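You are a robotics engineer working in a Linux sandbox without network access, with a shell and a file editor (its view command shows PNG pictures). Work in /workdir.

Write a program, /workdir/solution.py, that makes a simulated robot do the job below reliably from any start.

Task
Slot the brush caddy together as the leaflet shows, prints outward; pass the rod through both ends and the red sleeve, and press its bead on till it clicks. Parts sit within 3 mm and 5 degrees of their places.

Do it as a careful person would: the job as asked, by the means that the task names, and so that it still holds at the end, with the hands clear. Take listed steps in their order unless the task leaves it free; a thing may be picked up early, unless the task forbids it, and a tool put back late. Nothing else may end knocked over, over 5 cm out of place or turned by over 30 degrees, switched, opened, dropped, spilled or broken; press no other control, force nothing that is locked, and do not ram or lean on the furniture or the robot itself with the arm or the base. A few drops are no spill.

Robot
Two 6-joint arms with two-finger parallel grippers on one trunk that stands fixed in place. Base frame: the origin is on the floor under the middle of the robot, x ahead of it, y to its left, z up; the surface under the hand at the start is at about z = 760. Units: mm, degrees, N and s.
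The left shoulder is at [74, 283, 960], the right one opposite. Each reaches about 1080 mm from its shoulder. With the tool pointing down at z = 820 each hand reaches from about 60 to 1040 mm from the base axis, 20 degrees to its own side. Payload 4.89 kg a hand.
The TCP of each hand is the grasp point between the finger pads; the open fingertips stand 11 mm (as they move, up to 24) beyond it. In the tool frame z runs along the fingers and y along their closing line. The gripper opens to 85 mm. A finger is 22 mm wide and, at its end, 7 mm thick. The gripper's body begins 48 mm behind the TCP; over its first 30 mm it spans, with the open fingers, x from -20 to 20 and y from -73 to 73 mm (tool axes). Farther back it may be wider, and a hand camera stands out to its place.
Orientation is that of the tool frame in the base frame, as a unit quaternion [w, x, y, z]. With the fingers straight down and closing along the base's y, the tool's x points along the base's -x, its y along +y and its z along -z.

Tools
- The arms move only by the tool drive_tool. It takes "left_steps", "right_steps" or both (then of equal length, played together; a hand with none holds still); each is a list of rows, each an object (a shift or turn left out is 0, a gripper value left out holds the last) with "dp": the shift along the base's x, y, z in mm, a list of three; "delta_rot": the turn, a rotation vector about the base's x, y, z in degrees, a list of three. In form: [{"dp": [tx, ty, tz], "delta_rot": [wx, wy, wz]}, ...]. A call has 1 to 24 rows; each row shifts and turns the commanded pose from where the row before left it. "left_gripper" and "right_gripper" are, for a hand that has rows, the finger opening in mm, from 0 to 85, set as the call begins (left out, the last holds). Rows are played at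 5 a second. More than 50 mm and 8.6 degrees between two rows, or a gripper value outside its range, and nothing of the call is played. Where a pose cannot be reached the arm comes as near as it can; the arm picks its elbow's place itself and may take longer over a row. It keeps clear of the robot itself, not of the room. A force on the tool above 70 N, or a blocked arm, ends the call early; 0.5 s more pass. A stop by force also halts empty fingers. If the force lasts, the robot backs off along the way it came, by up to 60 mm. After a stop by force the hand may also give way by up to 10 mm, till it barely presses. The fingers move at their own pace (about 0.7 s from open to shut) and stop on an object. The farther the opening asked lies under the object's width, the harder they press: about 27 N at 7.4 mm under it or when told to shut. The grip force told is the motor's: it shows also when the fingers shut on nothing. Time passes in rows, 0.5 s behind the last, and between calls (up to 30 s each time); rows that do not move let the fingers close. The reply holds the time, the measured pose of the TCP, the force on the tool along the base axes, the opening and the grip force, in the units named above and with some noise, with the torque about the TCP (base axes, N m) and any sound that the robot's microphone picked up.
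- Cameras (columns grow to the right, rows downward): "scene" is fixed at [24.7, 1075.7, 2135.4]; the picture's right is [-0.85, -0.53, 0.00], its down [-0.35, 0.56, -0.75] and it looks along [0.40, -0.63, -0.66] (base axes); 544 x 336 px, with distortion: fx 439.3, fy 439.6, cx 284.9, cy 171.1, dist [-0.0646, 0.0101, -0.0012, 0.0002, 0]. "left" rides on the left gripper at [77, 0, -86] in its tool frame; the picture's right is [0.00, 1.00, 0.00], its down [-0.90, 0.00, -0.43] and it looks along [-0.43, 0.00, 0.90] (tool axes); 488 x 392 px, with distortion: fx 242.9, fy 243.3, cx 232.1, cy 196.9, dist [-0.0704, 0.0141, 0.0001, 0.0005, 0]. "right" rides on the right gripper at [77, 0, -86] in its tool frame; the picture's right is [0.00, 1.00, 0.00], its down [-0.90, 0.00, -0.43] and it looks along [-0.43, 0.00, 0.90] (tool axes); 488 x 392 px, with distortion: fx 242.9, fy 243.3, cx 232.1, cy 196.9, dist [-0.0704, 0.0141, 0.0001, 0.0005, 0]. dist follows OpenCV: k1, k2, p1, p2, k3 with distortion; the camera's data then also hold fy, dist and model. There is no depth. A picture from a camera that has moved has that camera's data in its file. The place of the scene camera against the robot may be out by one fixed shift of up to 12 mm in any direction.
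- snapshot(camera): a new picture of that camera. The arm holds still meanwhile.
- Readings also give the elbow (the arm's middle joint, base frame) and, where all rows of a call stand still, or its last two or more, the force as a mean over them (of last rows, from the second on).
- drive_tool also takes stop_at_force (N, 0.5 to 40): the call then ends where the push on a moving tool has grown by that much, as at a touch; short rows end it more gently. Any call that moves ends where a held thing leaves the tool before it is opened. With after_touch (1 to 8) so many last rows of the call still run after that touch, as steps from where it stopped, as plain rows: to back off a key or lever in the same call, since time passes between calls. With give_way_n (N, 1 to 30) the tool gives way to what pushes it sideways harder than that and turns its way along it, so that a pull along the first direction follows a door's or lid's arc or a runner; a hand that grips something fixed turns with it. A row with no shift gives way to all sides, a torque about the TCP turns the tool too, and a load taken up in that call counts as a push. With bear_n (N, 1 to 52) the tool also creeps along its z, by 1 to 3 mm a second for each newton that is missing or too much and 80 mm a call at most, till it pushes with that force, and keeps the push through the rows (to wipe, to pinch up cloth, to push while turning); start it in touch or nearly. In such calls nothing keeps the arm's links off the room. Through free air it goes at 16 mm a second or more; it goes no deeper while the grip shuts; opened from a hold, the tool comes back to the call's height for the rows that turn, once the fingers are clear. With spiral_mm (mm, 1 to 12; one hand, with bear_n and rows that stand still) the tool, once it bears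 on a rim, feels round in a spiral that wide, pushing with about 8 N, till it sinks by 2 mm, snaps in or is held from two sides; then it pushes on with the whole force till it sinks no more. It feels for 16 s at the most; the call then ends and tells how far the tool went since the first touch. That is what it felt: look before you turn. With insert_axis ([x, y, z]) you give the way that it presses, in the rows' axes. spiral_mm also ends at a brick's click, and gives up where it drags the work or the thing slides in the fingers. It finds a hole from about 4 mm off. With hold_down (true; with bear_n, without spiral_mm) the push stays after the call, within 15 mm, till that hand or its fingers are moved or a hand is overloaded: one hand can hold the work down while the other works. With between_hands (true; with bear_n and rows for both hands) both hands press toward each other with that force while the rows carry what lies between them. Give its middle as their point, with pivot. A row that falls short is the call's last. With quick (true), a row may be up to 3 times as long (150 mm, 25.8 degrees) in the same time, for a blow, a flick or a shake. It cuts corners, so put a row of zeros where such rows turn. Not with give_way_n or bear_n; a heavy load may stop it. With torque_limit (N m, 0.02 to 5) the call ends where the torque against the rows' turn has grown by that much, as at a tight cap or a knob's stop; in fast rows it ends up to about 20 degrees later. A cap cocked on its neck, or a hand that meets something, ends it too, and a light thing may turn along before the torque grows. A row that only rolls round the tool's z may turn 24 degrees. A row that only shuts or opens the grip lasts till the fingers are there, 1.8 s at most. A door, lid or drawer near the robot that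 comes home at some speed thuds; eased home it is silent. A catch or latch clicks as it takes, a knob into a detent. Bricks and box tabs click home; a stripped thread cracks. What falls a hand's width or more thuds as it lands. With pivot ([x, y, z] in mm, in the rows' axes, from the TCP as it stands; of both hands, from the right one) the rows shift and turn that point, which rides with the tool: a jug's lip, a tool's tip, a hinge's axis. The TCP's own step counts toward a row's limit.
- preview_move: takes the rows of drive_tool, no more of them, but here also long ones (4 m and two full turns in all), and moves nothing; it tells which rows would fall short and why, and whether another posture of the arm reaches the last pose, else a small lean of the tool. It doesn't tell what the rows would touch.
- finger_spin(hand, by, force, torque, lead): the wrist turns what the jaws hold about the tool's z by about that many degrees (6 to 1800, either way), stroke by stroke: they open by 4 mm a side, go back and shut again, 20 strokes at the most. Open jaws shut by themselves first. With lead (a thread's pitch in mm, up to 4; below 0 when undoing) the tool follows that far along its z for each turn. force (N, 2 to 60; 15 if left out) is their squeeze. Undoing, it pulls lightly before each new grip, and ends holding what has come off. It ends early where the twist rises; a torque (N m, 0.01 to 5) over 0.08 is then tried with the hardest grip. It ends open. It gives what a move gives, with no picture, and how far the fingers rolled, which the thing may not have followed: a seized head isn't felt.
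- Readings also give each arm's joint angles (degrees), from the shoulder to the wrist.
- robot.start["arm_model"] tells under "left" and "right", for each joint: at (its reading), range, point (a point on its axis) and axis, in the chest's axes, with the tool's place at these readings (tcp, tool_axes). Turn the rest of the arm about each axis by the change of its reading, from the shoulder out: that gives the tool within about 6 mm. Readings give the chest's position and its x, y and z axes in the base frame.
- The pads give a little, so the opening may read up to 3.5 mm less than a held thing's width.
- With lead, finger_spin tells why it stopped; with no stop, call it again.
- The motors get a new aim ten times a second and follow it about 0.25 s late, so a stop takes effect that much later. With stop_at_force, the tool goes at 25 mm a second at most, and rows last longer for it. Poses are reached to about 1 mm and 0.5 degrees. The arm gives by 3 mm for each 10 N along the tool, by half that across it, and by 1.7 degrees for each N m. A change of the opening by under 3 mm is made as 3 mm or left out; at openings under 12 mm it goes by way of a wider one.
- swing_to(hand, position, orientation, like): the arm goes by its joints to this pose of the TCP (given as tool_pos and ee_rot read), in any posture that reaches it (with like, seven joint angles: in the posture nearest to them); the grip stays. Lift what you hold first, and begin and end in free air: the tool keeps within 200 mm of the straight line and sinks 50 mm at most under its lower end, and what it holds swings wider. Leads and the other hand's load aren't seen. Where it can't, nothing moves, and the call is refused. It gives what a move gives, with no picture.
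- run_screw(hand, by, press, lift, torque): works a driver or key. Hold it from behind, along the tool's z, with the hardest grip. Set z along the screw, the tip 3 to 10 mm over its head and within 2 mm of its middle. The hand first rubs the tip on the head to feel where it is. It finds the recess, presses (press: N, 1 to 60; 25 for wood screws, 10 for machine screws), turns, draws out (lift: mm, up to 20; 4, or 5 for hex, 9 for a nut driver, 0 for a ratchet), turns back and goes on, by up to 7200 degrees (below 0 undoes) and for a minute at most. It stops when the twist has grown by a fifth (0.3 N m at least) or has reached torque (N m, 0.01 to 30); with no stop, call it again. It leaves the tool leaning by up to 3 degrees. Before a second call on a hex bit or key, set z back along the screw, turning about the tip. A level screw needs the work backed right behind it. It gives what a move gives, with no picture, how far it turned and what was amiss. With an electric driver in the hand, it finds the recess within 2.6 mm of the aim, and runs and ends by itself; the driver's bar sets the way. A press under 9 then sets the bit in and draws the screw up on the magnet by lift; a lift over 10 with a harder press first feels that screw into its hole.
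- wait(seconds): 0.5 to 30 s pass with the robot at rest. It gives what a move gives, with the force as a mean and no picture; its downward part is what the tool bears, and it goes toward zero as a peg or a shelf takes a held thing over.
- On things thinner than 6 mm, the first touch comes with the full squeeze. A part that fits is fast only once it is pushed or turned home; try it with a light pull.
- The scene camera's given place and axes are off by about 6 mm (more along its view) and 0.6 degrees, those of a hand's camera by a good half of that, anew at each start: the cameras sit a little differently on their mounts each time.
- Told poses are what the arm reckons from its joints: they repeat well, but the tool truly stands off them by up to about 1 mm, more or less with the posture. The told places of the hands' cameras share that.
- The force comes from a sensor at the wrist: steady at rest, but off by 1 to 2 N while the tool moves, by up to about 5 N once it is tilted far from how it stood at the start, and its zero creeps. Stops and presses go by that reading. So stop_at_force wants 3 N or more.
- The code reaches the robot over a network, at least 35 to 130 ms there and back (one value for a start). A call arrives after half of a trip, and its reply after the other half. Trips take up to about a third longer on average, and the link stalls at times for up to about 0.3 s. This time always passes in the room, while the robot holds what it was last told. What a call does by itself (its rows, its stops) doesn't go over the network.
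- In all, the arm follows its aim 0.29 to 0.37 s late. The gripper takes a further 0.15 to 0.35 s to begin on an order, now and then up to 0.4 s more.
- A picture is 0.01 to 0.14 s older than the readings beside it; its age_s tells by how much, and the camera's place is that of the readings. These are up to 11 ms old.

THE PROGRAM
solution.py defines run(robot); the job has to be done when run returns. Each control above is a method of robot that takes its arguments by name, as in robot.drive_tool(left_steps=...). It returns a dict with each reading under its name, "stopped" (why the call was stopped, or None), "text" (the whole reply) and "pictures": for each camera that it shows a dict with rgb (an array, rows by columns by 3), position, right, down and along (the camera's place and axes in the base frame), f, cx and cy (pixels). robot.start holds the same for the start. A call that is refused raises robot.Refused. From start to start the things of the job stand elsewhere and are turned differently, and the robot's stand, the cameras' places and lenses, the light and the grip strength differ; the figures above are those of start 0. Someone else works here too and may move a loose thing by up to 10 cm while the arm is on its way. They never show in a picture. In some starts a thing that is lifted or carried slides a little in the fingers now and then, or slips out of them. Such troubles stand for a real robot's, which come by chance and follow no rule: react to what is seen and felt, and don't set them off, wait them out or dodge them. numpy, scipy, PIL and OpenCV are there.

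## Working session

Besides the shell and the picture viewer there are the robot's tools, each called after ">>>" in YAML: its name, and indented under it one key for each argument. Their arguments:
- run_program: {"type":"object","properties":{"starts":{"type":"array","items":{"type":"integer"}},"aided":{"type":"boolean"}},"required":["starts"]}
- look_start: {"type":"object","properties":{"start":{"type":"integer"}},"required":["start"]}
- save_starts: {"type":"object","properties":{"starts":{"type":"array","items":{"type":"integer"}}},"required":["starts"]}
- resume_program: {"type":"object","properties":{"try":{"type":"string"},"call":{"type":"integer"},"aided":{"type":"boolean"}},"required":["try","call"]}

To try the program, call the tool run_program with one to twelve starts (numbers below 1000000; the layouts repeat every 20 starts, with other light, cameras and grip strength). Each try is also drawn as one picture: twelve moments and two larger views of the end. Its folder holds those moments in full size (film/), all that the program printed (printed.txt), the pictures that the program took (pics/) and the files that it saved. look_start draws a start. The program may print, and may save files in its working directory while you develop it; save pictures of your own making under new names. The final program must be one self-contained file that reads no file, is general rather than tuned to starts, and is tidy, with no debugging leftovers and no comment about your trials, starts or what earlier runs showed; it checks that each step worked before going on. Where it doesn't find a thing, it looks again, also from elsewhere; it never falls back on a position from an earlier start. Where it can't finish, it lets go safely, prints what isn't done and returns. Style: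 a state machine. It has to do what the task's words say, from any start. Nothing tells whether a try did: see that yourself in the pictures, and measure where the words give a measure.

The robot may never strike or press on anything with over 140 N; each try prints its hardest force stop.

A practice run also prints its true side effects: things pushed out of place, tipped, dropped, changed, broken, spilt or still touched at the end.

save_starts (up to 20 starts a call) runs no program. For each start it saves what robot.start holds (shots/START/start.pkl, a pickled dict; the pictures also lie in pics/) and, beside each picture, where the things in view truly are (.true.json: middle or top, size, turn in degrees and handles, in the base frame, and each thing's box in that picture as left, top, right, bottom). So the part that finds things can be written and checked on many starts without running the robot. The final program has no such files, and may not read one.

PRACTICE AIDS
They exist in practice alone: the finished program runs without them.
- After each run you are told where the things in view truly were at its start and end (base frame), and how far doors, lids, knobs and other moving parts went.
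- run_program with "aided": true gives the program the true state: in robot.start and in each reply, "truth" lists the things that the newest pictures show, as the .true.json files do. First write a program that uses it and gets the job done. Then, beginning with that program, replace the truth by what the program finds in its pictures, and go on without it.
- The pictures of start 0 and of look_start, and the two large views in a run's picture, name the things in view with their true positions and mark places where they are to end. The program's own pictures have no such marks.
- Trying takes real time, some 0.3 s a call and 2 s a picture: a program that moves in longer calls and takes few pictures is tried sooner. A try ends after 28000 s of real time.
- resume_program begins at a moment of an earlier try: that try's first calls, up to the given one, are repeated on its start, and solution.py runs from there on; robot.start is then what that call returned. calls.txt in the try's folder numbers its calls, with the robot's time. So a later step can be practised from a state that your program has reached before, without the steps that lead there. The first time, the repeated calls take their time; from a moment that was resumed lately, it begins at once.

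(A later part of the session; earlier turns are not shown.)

View /tmp/a.png

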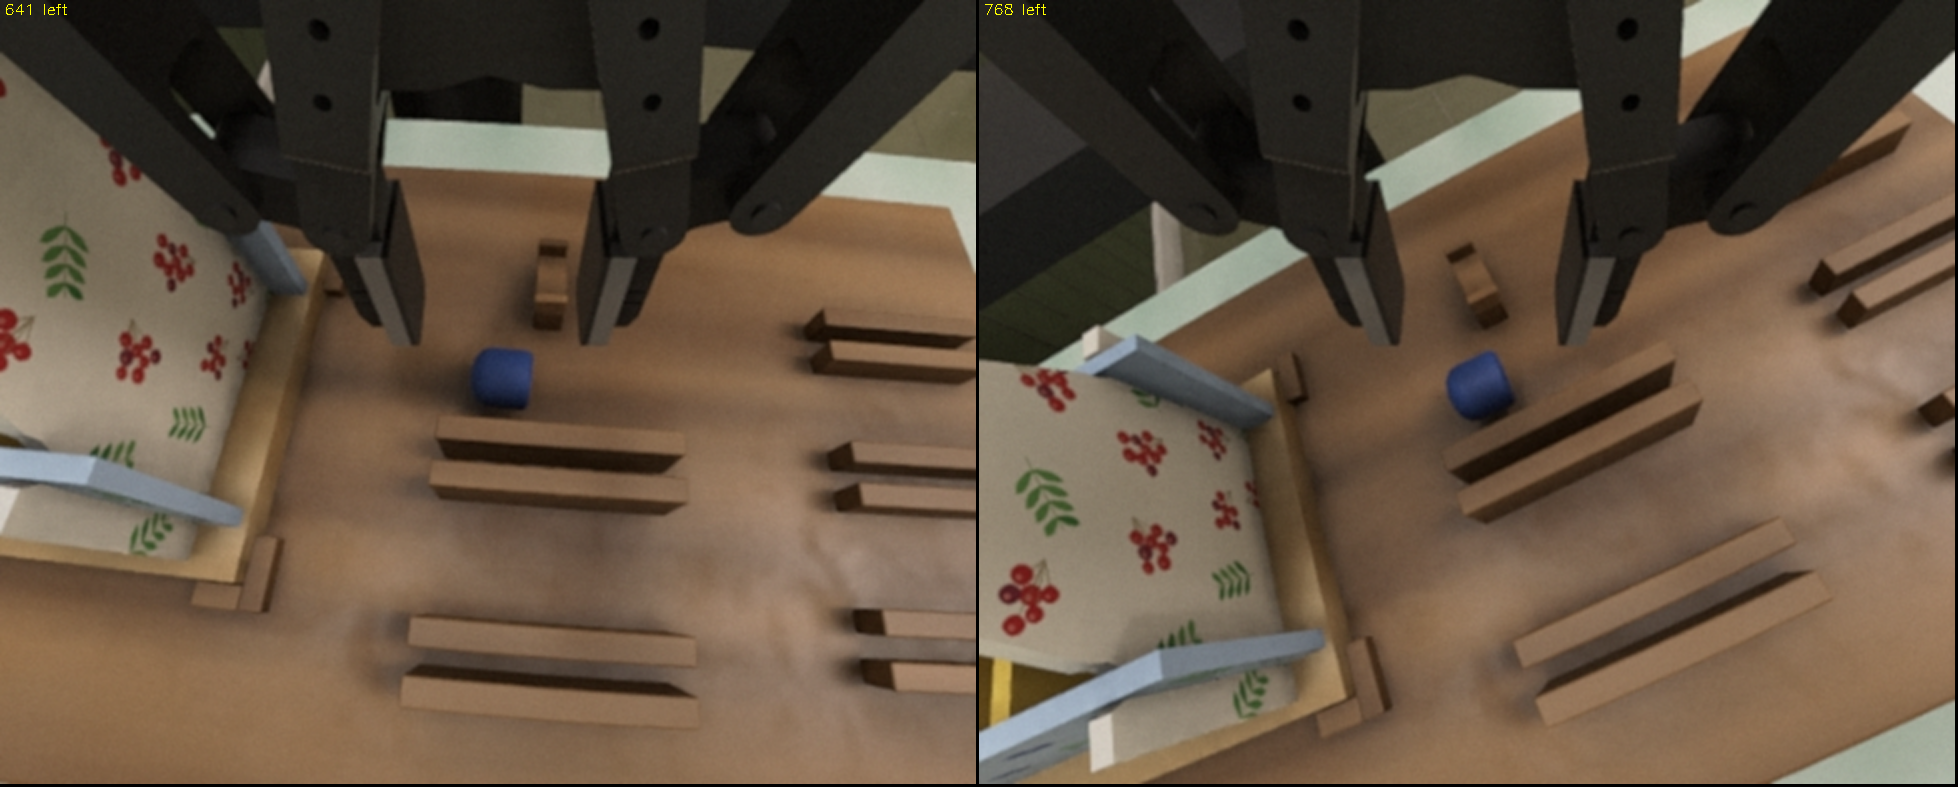

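```bash
cd /workdir && wc -l src/*.py && cat src/a_geom.py src/b_vision.py
```

```text
  386 src/a_geom.py
  198 src/b_vision.py
  304 src/c_find.py
  171 src/d_hand.py
  194 src/e_bench.py
  511 src/f_job.py
 1764 total
"""Assemble the brush caddy in the leaflet's order.

Units are mm, degrees and N. A pose is a 4 x 4 matrix. The caddy's frame lies in the middle of the floor's top face,
x across the floor (away from the robot), y along it (to the left), z up.
"""
from collections import Counter
from contextlib import contextmanager, suppress
from enum import Enum, auto
from functools import lru_cache, partial
from itertools import chain, combinations, islice, product
from operator import itemgetter

import cv2
import numpy as np
from scipy.ndimage import distance_transform_edt
from scipy.spatial import cKDTree
from scipy.spatial.transform import Rotation

X, Y, Z = np.eye(3)
RNG = np.random.default_rng(0)


# ---------------------------------------------------------------------------------------------------------------------
# Poses

def shift(x=0.0, y=0.0, z=0.0):
    pose = np.eye(4)
    pose[:3, 3] = x, y, z
    return pose


def turn(x=0.0, y=0.0, z=0.0):
    pose = np.eye(4)
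    pose[:3, :3] = Rotation.from_rotvec([x, y, z], degrees=True).as_matrix()
    return pose


def frame(x_axis, y_axis, origin=(0, 0, 0)):
    pose = shift(*origin)
    pose[:3, :3] = np.column_stack([x_axis, y_axis, np.cross(x_axis, y_axis)])
    return pose


def inverse(pose):
    return np.linalg.inv(pose)


def apply(pose, points):
    return np.asarray(points, float) @ pose[:3, :3].T + pose[:3, 3]


def unit(vectors):
    vectors = np.asarray(vectors, float)
    return vectors / np.maximum(np.linalg.norm(vectors, axis=-1, keepdims=True), 1e-9)


def rotation_between(a, b):
    """The rotation vector, about the base's axes, that turns pose a into pose b."""
    return Rotation.from_matrix(b[:3, :3] @ a[:3, :3].T).as_rotvec(degrees=True)


def difference(a, b):
    """How far two poses lie apart, in mm and in degrees."""
    return np.linalg.norm(a[:3, 3] - b[:3, 3]), np.linalg.norm(rotation_between(a, b))


def attitude(yaw=0.0, tilt=0.0):
    """A tool that points down. At yaw 0 its camera is on the robot's side; tilt leans its fingers away from there."""
    return turn(z=yaw) @ turn(y=180 - tilt)


def lean_and_yaw(tool):
    """A tool's lean from the plumb line, as a rotation vector, and its yaw."""
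    up = -tool[:3, 2]
    lean = unit(np.cross(Z, up)) * np.degrees(np.arccos(np.clip(up[2], -1, 1)))
    upright = turn(*-lean) @ tool
    return np.append(lean, np.degrees(np.arctan2(-upright[1, 0], -upright[0, 0])))


def path(start, goal, stride, angle=8.0):
    """Evenly spaced tool poses after start up to goal. The yaw never passes 180, where the wrist's range ends."""
    a, b = (np.append(tool[:3, 3], lean_and_yaw(tool)) for tool in (start, goal))
    count = max(1, int(np.ceil(max(np.linalg.norm((b - a)[:3]) / stride,
                                   (np.linalg.norm((b - a)[3:6]) + abs(b - a)[6]) / angle))))
    return [shift(*c[:3]) @ turn(*c[3:6]) @ attitude(c[6]) for c in np.linspace(a, b, count + 1)[1:]]


class Node:
    """A pose relative to its parent, with a correction that a fit may adjust."""

    def __init__(self, local, parent=None):
        self.local, self.parent, self.correction = np.array(local), parent, np.zeros(6)

    @property
    def pose(self):
        pose = self.relative
        return pose if self.parent is None else self.parent.pose @ pose

    @property
    def relative(self):
        if not self.correction.any():
            return self.local
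        return self.local @ shift(*self.correction[:3]) @ turn(*self.correction[3:])

    def put(self, pose, parent=None):
        self.local = np.array(pose) if parent is None else inverse(parent.pose) @ pose
        self.parent, self.correction = parent, np.zeros(6)

    def commit(self):
        self.local, self.correction = self.relative, np.zeros(6)

    def chain(self):
        """The nodes that this pose hangs on, each with its own pose."""
        return [(self, self.pose)] + (self.parent.chain() if self.parent else [])


# ---------------------------------------------------------------------------------------------------------------------
# Shapes

class Shape:
    """A solid made from flat outlines: the first runs anticlockwise, the others are holes and run clockwise."""

    CELL, BORDER = 0.25, 24.0

    def __init__(self, *outlines):
        self.outlines = [np.array(outline, float) for outline in outlines]
        self.corner = self.outlines[0].min(0) - self.BORDER
        size = np.ceil((self.outlines[0].max(0) + self.BORDER - self.corner) / self.CELL).astype(int)
        solid = np.zeros(size[::-1], np.uint8)
        cv2.fillPoly(solid, [np.round((o - self.corner) / self.CELL * 16).astype(np.int32) for o in self.outlines],
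                     1, shift=4)
        self.field = self.CELL * np.where(solid, 1 - distance_transform_edt(solid), distance_transform_edt(1 - solid))

    def flat_distance(self, a, b):
        column = np.clip(np.rint((a - self.corner[0]) / self.CELL), 0, self.field.shape[1] - 1).astype(int)
        row = np.clip(np.rint((b - self.corner[1]) / self.CELL), 0, self.field.shape[0] - 1).astype(int)
        return self.field[row, column]

    @property
    def middle(self):
        return (self.low + self.high) / 2

    def outline_samples(self, spacing):
        """Points along the outlines, with their directions and outward normals."""
        points, directions = [], []
        for outline in self.outlines:
            for a, b in zip(outline, np.roll(outline, -1, 0)):
                count = max(1, round(np.linalg.norm(b - a) / spacing))
                points.append(a + (b - a) * (np.arange(count)[:, None] + 0.5) / count)
                directions.append(np.tile(unit(b - a), (count, 1)))
        directions = np.vstack(directions)
        return np.vstack(points), directions, directions[:, ::-1] * [1, -1]

    def outline_corners(self):
        """The outlines' corners, with the outward normals of the sides before and after each."""
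        after = [unit(np.roll(o, -1, 0) - o)[:, ::-1] * [1, -1] for o in self.outlines]
        return np.vstack(self.outlines), np.vstack([np.roll(n, 1, 0) for n in after]), np.vstack(after)

    def landmarks(self):
        """Points just inside the outline, on it and just outside it."""
        points, _, normals = self.outline_samples(1.0)
        inner, outer = points - 3 * normals, points + 4 * normals
        keep = (self.flat_distance(*inner.T) < -1) & (self.flat_distance(*outer.T) > 1.5)
        return [self.lift(flat[keep]) for flat in (inner, points, outer)]

    def hides(self, points, eye, margin, skip):
        """Whether the solid, grown by margin, lies between the eye and each point (from skip mm in front of it)."""
        rays = eye - points
        length = np.linalg.norm(rays, axis=1)
        rays = rays / length[:, None]
        rays[np.abs(rays) < 1e-9] = 1e-9
        a, b = (self.low - margin - points) / rays, (self.high + margin - points) / rays
        enter = np.maximum(np.minimum(a, b).max(1), skip)
        leave = np.minimum(np.maximum(a, b).min(1), length)
        hidden = enter < leave
        if hidden.any():
            count = int(np.clip((leave - enter)[hidden].max() / 3, 5, 40))
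            along = enter[hidden, None] + (leave - enter)[hidden, None] * (np.arange(count) + 0.5) / count
            probes = points[hidden, None] + along[..., None] * rays[hidden, None]
            hidden[hidden] = (self.distance(probes) < margin).any(1)
        return hidden


class Slab(Shape):
    """An outline in x and y, drawn out along z to a thickness."""

    def __init__(self, thickness, *outlines):
        super().__init__(*outlines)
        self.half = thickness / 2
        self.low = np.append(self.outlines[0].min(0), -self.half)
        self.high = np.append(self.outlines[0].max(0), self.half)
        self.rim = [np.pad(a, ((0, 0), (0, 1))) for a in self.outline_samples(1.0)]
        corners, before, after = (np.pad(a, ((0, 0), (0, 1))) for a in self.outline_corners())
        sharp = np.cross(before, after)[:, 2] > 0.8
        levels = np.arange(1.5 - self.half, self.half - 1)
        self.ribs = ((corners[sharp, None] + levels[:, None] * Z).reshape(-1, 3),
                     np.repeat(before[sharp], len(levels), 0), np.repeat(after[sharp], len(levels), 0))

    def distance(self, points):
        flat, deep = self.flat_distance(points[..., 0], points[..., 1]), np.abs(points[..., 2]) - self.half
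        return np.where((flat > 0) & (deep > 0), np.hypot(flat, deep), np.maximum(flat, deep))

    def edges(self, eye):
        """Points on the edges that face the eye, with their directions and the way out of the solid."""
        points, directions, normals = self.rim
        side_seen = np.sum((eye - points) * normals, 1) > 0
        found = []
        for face in (1, -1):
            keep = side_seen | (face * eye[2] > self.half)
            found.append((points[keep] + face * self.half * Z, directions[keep], normals[keep] + face * Z))
        points, before, after = self.ribs
        keep = (np.sum((eye - points) * before, 1) > 0) | (np.sum((eye - points) * after, 1) > 0)
        found.append((points[keep], np.tile(Z, (keep.sum(), 1)), (before + after)[keep]))
        return [np.vstack(column) for column in zip(*found)]

    def surface(self, spacing):
        rim = self.outline_samples(spacing)[0]
        grid = np.array(list(product(*(np.arange(a + spacing / 2, b, spacing)
                                       for a, b in zip(self.low[:2], self.high[:2]))))).reshape(-1, 2)
        inner = grid[self.flat_distance(*grid.T) < 0]
        levels = np.linspace(-self.half, self.half, 1 + max(1, round(2 * self.half / spacing)))
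        return np.array([(*p, z) for z in levels for p in rim] + [(*p, z) for z in levels[[0, -1]] for p in inner])

    @staticmethod
    def lift(flat):
        return np.pad(flat, ((0, 0), (0, 1)))


class Turned(Shape):
    """An outline in radius and z, turned about z."""

    def __init__(self, outline):
        outline = np.array(outline, float)
        super().__init__(np.where(outline[:, :1] == 0, outline - [self.BORDER / 4, 0], outline))
        self.outlines = [outline]
        radius = outline[:, 0].max()
        self.low = np.array([-radius, -radius, outline[:, 1].min()])
        self.high = np.array([radius, radius, outline[:, 1].max()])
        self.wall = self.outline_samples(1.0)
        corners, before, after = self.outline_corners()
        rings = []
        for (r, z), a, b in zip(corners, before, after):
            if r > 0 and a[0] * b[1] - a[1] * b[0] > 0:
                out = self.round_about(np.linspace(0, 2 * np.pi, round(2 * np.pi * r), endpoint=False))
                rings.append(np.hstack([r * out + z * Z, np.cross(Z, out), *(n[0] * out + n[1] * Z for n in (a, b))]))
        self.rings = np.hsplit(np.vstack(rings), 4)

    @staticmethod
    def round_about(angles):
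        return np.column_stack([np.cos(angles), np.sin(angles), np.zeros(len(angles))])

    def distance(self, points):
        return self.flat_distance(np.hypot(points[..., 0], points[..., 1]), points[..., 2])

    def edges(self, eye):
        points, directions, before, after = self.rings
        first, second = np.sum((eye - points) * before, 1) > 0, np.sum((eye - points) * after, 1) > 0
        keep = (first != second) | (first & (np.sum(before * after, 1) < 0.3))
        found = [(points[keep], directions[keep], (before + after)[keep])]
        points, directions, normals = self.wall
        cosine = (points[:, 0] + normals[:, 1] * (points[:, 1] - eye[2]) / np.maximum(normals[:, 0], 1e-6))
        cosine /= max(np.hypot(*eye[:2]), 1e-6)
        keep = (normals[:, 0] > 0.1) & (np.abs(cosine) < 1)
        for side in (1, -1):
            out = self.round_about(np.arctan2(eye[1], eye[0]) + side * np.arccos(cosine[keep]))
            found.append([a[keep, :1] * out + a[keep, 1:] * Z for a in (points, directions, normals)])
        return [np.vstack(column) for column in zip(*found)]

    def surface(self, spacing):
        return np.vstack([r * self.round_about(np.linspace(0, 2 * np.pi, 4 + round(2 * np.pi * r / spacing), False))
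                          + z * Z for r, z in self.outline_samples(spacing)[0] if r > 0])

    def lift(self, flat):
        return flat[:, :1] * self.round_about(RNG.uniform(0, 2 * np.pi, len(flat))) + flat[:, 1:] * Z


class Body(Node):
    def __init__(self, shape, local, parent=None):
        super().__init__(local, parent)
        self.shape = shape

    def distance(self, points):
        return self.shape.distance(apply(inverse(self.pose), points))


def mirrored(right_half):
    """A whole outline from its right half, given from the bottom upward."""
    return list(right_half) + [(-a, b) for a, b in right_half[::-1] if a != 0]


def rectangle(half_a, half_b, a=0.0, b=0.0):
    return [(a - half_a, b - half_b), (a + half_a, b - half_b), (a + half_a, b + half_b), (a - half_a, b + half_b)]


def arc(a, b, radius, first, last, count):
    return [(a + radius * np.cos(t), b + radius * np.sin(t)) for t in np.radians(np.linspace(first, last, count))]


def slot(middle, mouth, bottom):
    """A slot with a flared mouth: cut from above it runs right to left, from below left to right."""
    way = np.sign(mouth - bottom)
    side = [(SLOT + 1.5, mouth), (SLOT, mouth - way * 4), (SLOT, bottom)]
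    return [(middle + way * a, b) for a, b in side + [(-a, b) for a, b in side[::-1]]]


def tab(half):
    return [(half - 1, -11), (half, -9), (half, 0)]


def block(length, height):
    return rectangle(length / 2, height / 2, 0, height / 2)


def trestles(length, height):
    return mirrored([(length / 2, 0), (length / 2, height), (length / 2 - 12, height), (length / 2 - 12, 1)])


# ---------------------------------------------------------------------------------------------------------------------
# The kit. A plate's x runs along it, its y upward from the level of the floor's top, and its z out of the print.
# The round parts have z along their bore: from the rod's head to its tip, and out of the bead's hole.

PLY, SLOT, FLOOR_THICKNESS, BOARD_THICKNESS = 6.0, 3.3, 12.0, 40.0
END_Y, SIDE_X, DIVIDER_Y, HANDLE_Z = 85.0, 45.0, 42.0, 128.0
KNOB = [(0, -11), (5, -11), (8, -9.5), (10.2, -6), (11, -2), (11, 6), (10.2, 9.5), (9, 11)]
KNOB_HALF, ROD_SHOULDER, ROD_TIP = 11.0, 188.0, 198.0

SHAPES = {
    "floor": Slab(FLOOR_THICKNESS, rectangle(65, 105), rectangle(SLOT, 30.3)[::-1],
                  rectangle(20.3, SLOT, 0, END_Y)[::-1], rectangle(20.3, SLOT, 0, -END_Y)[::-1]),
    "end": Slab(PLY, mirrored(tab(20) + [(60, 0), (60, 64)] + slot(SIDE_X, 64, 32) + arc(0, HANDLE_Z, 17, 20, 85, 7)),
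                arc(0, HANDLE_Z, 5.5, 345, 0, 24)),
    "long": Slab(PLY, mirrored(tab(30) + [(81, 0), (81, 56)] + slot(DIVIDER_Y, 56, 28) + slot(0, 56, 28)[:3])),
    "side": Slab(PLY, mirrored(slot(END_Y, 0, 32.5) + [(102, 0), (102, 64), (0, 64)])),
    "short": Slab(PLY, mirrored(slot(0, 0, 28.5)[3:] + [(41, 0), (41, 56), (0, 56)])),
    "sleeve": Turned([(5.5, -78), (7.3, -80.5), (11, -80.5), (11, 80.5), (7.3, 80.5), (5.5, 78)]),
    "rod": Turned(KNOB + [(5, 11), (5, ROD_SHOULDER - 1.5), (3, ROD_SHOULDER), (3, ROD_TIP - 1.5), (1.8, ROD_TIP),
                          (0, ROD_TIP)]),
    "bead": Turned(KNOB + [(4.3, 11), (3.2, 9.5), (3.2, 0), (0, 0)]),
}
KIT = Counter(end=2, side=2, short=3, sleeve=1, rod=1, bead=1, long=1)
PRINTED = ("end", "side")
RACKS = {"end": Slab(22, block(80, 24)), "long": Slab(22, block(100, 20)), "side": Slab(22, block(120, 16)),
         "short": Slab(22, block(60, 20)), "sleeve": Slab(30, trestles(122, 20)), "rod": Slab(22, trestles(150, 20)),
         "bead": Slab(30, block(12, 20))}
BOARD = Slab(BOARD_THICKNESS, rectangle(130, 400))


# ---------------------------------------------------------------------------------------------------------------------
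# The hand, in its tool frame

PAD_HALF_WIDTH = 11.0
FINGER_PLANE = frame(Y, Z)
CAMERA_PLANE = frame(Z, X)
PALM = Slab(40, mirrored([(38, -102), (42, -82), (21, -49)]))
WRIST = Turned([(0, -260), (38, -260), (38, -100), (0, -100)])
SOCKET = Slab(32, rectangle(19, 13, -101.5, -43))
CAMERA = Slab(28, [(-83, 84), (-106, 97), (-115, 73), (-126, 36), (-115, 36), (-92, 61)])


def fingertip(gap):
    """How far the fingertips stand beyond the TCP."""
    return np.sqrt(57 ** 2 - (0.93 * max(0.0, gap / 2 - 3)) ** 2) - 33


@lru_cache(maxsize=None)
def finger_shapes(gap):
    face, tip, opened = gap / 2, fingertip(gap), gap / 85
    pad = [(0, 0), (0, -41), (13, -41), (13, -7), (7, -7), (7, 0)]
    lower = np.array([(1, -38), (13, -40), (28 + 3 * opened, -45)]) + (face, tip)
    upper = (np.array([(63, -63), (59, -71), (38, -82), (5, -84)]) * (1 - opened)
             + np.array([(72, -90), (64, -94), (38, -88), (8, -80)]) * opened)
    return Slab(2 * PAD_HALF_WIDTH, np.array(pad) + (face, tip)), Slab(33, np.vstack([lower, upper])[::-1])


def hand_shapes(gap, with_camera=True):
    """The hand's solids, each with its pose in the tool frame."""
    shapes = [(PALM, FINGER_PLANE), (WRIST, np.eye(4)), (SOCKET, CAMERA_PLANE)]
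    shapes += [(shape, turn(z=side) @ FINGER_PLANE) for shape in finger_shapes(round(gap)) for side in (0, 180)]
    return shapes + [(CAMERA, CAMERA_PLANE)] * with_camera


@lru_cache(maxsize=None)
def hand_surface(gap):
    return np.vstack([apply(pose, shape.surface(12.0 if shape is WRIST else 4.0)) for shape, pose in hand_shapes(gap)])


# ---------------------------------------------------------------------------------------------------------------------
# Fitting the shapes' edges to pictures

class Camera(Node):
    """A hand camera's pose on its tool, and the tint in which it renders the caddy's floor."""

    floor_tint = None


class View:
    """A picture, freed of its distortion, with the camera's pose and the hands that may block it."""

    MARGIN = 16

    def __init__(self, picture, tool, camera, blockers):
        self.tool, self.camera, self.blockers = tool, camera, blockers
        height, width = picture["rgb"].shape[:2]
        self.focal = float(picture["f"])
        self.middle = np.array([picture["cx"], picture["cy"]]) + self.MARGIN
        given = np.array([[self.focal, 0, picture["cx"]], [0, picture.get("fy", self.focal), picture["cy"]], [0, 0, 1]])
        ideal = np.array([[self.focal, 0, self.middle[0]], [0, self.focal, self.middle[1]], [0, 0, 1]])
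        columns, rows = cv2.initUndistortRectifyMap(
            given, np.array(picture.get("dist", np.zeros(5)), float), None, ideal,
            (width + 2 * self.MARGIN, height + 2 * self.MARGIN), cv2.CV_32FC1)
        self.rgb = cv2.remap(picture["rgb"].astype(np.float32), columns, rows, cv2.INTER_CUBIC,
                             borderMode=cv2.BORDER_REPLICATE).clip(1, 255)
        self.valid = (columns > 4) & (columns < width - 5) & (rows > 4) & (rows < height - 5)

    @property
    def pose(self):
        return self.tool.pose @ self.camera.pose

    def chain(self):
        return [(self.camera, self.pose)] + self.tool.chain()

    def project(self, points):
        seen = apply(inverse(self.pose), points)
        depth = np.maximum(seen[..., 2], 1.0)
        return self.focal * seen[..., :2] / depth[..., None] + self.middle, depth

    def rays(self, pixels):
        return unit(np.column_stack([(pixels - self.middle) / self.focal, np.ones(len(pixels))])) @ self.pose[:3, :3].T

    def shows(self, pixels):
        columns = np.clip(np.rint(pixels[..., 0]), 0, self.valid.shape[1] - 1).astype(int)
        rows = np.clip(np.rint(pixels[..., 1]), 0, self.valid.shape[0] - 1).astype(int)
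        return self.valid[rows, columns]

    def sample(self, pixels, image=None, interpolation=cv2.INTER_LINEAR):
        return cv2.remap(self.rgb if image is None else image, pixels.astype(np.float32), None, interpolation,
                         borderMode=cv2.BORDER_REPLICATE)

    def colours(self, points, image=None):
        return self.sample(self.project(points)[0][None], image)[0]

    def unblocked(self, points, others=()):
        """Whether each point is in the picture and not behind a hand or one of the other bodies."""
        eye = self.pose[:3, 3]
        pixels, depth = self.project(points)
        clear = self.shows(pixels) & (depth > 30)
        for bodies, margin in ((self.blockers, 2.0), (others, 0.7)):
            for body in bodies:
                back = inverse(body.pose)
                clear[clear] = ~body.shape.hides(apply(back, points[clear]), apply(back, eye), margin, 2.5)
        return clear


class Contour:
    """The edges of one body that a view should show, and the picture's edges found next to them."""

    STEP = 0.5

    def __init__(self, view, body, others):
        self.view, self.body = view, body
        pose = body.pose
        eye = apply(inverse(pose), view.pose[:3, 3])
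        points, directions, outward = body.shape.edges(eye)
        keep = view.unblocked(apply(pose, points), [other for other in others if other is not body])
        keep[keep] = ~body.shape.hides((points + 0.3 * outward)[keep], eye, -0.05, 0.5)
        points, directions = points[keep], directions[keep]
        pixels = view.project(apply(pose, points))[0]
        tangents = view.project(apply(pose, points + directions))[0] - pixels
        length = np.linalg.norm(tangents, axis=1)
        tangents = unit(tangents)
        normals = tangents[:, ::-1] * [1, -1]
        weights = np.minimum(length, 2.0) * np.where(self.crowded(pixels, tangents, normals), 0.12, 1.0)
        self.points, self.tangents, self.normals, self.weights = (a[::2] for a in (points, tangents, normals, weights))
        self.origins = pixels[::2]
        self.offsets = self.strengths = None

    @staticmethod
    def crowded(pixels, tangents, normals):
        """Edges that run so close beside another that the picture blurs them together."""
        crowded = np.zeros(len(pixels), bool)
        a, b = cKDTree(pixels).query_pairs(3.2, output_type="ndarray").T
        apart = np.abs(np.sum((pixels[b] - pixels[a]) * normals[a], 1))
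        beside = (apart > 0.6) & (apart < 2.8) & (np.abs(np.sum(tangents[a] * tangents[b], 1)) > 0.95)
        crowded[a[beside]] = crowded[b[beside]] = True
        return crowded

    def search(self, reach):
        """Find the strongest changes of colour across each edge point, within reach pixels."""
        across = np.arange(-reach - 1.5, reach + 1.6, self.STEP)
        line = self.origins[:, None] + across[:, None] * self.normals[:, None]
        colours = sum(self.view.sample(line + along * self.tangents[:, None], interpolation=cv2.INTER_CUBIC)
                      for along in (-1.2, 0, 1.2)) / 3
        change = np.linalg.norm(colours[:, 3:] + colours[:, 2:-1] - colours[:, 1:-2] - colours[:, :-3], axis=2) / 2
        places = (across[1:-2] + across[2:-1]) / 2
        before, here, after = change[:, :-2], change[:, 1:-1], change[:, 2:]
        peaks = np.where((here >= before) & (here > after), here, 0)
        exact = places[1:-1] + self.STEP * (after - before) / np.maximum(4 * here - 2 * before - 2 * after, 1e-6)
        best = np.argsort(-peaks, axis=1)[:, :3 + int(reach) // 5]
        self.offsets = np.take_along_axis(exact, best, 1)
        self.strengths = np.clip((np.take_along_axis(peaks, best, 1) - 4) / 12, 0, 1)

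    def residuals(self, tolerance):
        """For each point the way to the likeliest found edge, the trust in it, and its rate for a move of the point."""
        world = apply(self.body.pose, self.points)
        pixels, depth = self.view.project(world)
        misses = self.offsets - np.sum((pixels - self.origins) * self.normals, 1)[:, None]
        trust = self.strengths / (1 + (misses / tolerance) ** 2) ** 2
        best = trust.argmax(1)[:, None]
        inward = -np.sum(self.normals * (pixels - self.view.middle), 1)
        rates = np.column_stack([self.view.focal * self.normals, inward]) @ self.view.pose[:3, :3].T / depth[:, None]
        return np.take_along_axis(misses, best, 1)[:, 0], np.take_along_axis(trust, best, 1)[:, 0], rates, world


def contours(views, bodies, others, reach):
    found = [Contour(view, body, list(bodies) + list(others)) for view in views for body in bodies]
    found = [contour for contour in found if len(contour.points) > 2]
    for contour in found:
        contour.search(reach)
    return found


def leverage(rates, points, pose):
    """The rates for moves of points, turned into rates for the shifts and turns of a pose that carries them."""
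    return np.hstack([rates @ pose[:3, :3], np.radians(np.cross(points - pose[:3, 3], rates)) @ pose[:3, :3]])


def random_steps(*count):
    """Random shifts and turns, each of which leaves some of its six ways alone."""
    return RNG.normal(size=(*count, 6)) * (RNG.random((*count, 6)) < 0.6)


def hunt(views, body, deviations, others=()):
    """Bring a body near to where its edges match best, by random trials that reach farther than a fit does."""
    found = contours(views, [body], others, 12)
    if not found:
        return
    pivot = shift(*body.shape.middle)
    levers = np.vstack([leverage(*contour.residuals(1)[2:], body.pose @ pivot) for contour in found])
    offsets = np.vstack([contour.offsets for contour in found])
    worth = np.vstack([contour.strengths * contour.weights[:, None] for contour in found])
    places = np.linspace(-15, 15, 61)
    steps = np.zeros((1, 6))
    for spread in np.geomspace(1, 0.08, 12):
        table = (worth[:, None] * np.exp(-((offsets[:, None] - places[:, None]) / (1 + spread)) ** 2)).max(2)
        trials = np.vstack([steps, RNG.choice(steps, 500) + spread * random_steps(500)])
        columns = np.clip(np.rint(2 * (trials * deviations) @ levers.T + 30), 0, 60).astype(int)
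        scores = table[np.arange(len(table)), columns].sum(1) * (1 - 0.002 * np.sum(trials ** 2, 1))
        steps = trials[np.argsort(-scores)[:25]]
    step = steps[0] * deviations
    body.put(body.pose @ pivot @ shift(*step[:3]) @ turn(*step[3:]) @ inverse(pivot), body.parent)


def fit(views, bodies, freedom, others=(), reaches=(6, 3, 2)):
    """Adjust the nodes in freedom, each within its six deviations, till the bodies' edges match the views."""
    columns = {node: slice(6 * i, 6 * i + 6) for i, node in enumerate(freedom)}
    stiffness = 1 / np.maximum(np.concatenate(list(freedom.values())), 1e-4) ** 2
    found = []
    for reach in reaches:
        found = contours(views, bodies, others, reach)
        for tolerance in np.geomspace(0.7 * reach, max(0.8, 0.25 * reach), 5):
            normal = np.diag(stiffness)
            pull = -stiffness * np.concatenate([node.correction for node in freedom])
            for contour in found:
                misses, trust, rates, world = contour.residuals(tolerance)
                jacobian = np.zeros((len(misses), len(stiffness)))
                for links, sign in ((contour.body.chain(), 1), (contour.view.chain(), -1)):
                    for node, pose in (link for link in links if link[0] in columns):
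                        jacobian[:, columns[node]] += sign * leverage(rates, world, pose)
                weighted = jacobian.T * (trust * contour.weights / tolerance ** 2)
                normal += weighted @ jacobian
                pull += weighted @ misses
            step = np.linalg.solve(normal, pull)
            for node, part in columns.items():
                node.correction = node.correction + step[part]
    return found


def support(found, body, view=None):
    """The share of a body's visible edges that the pictures bear out, and their length in pixels."""
    mine = [c for c in found if c.body is body and view in (None, c.view)]
    length = sum(c.weights.sum() for c in mine)
    return sum(c.residuals(1.5)[1] @ c.weights for c in mine) / max(length, 1e-9), 2 * length
```

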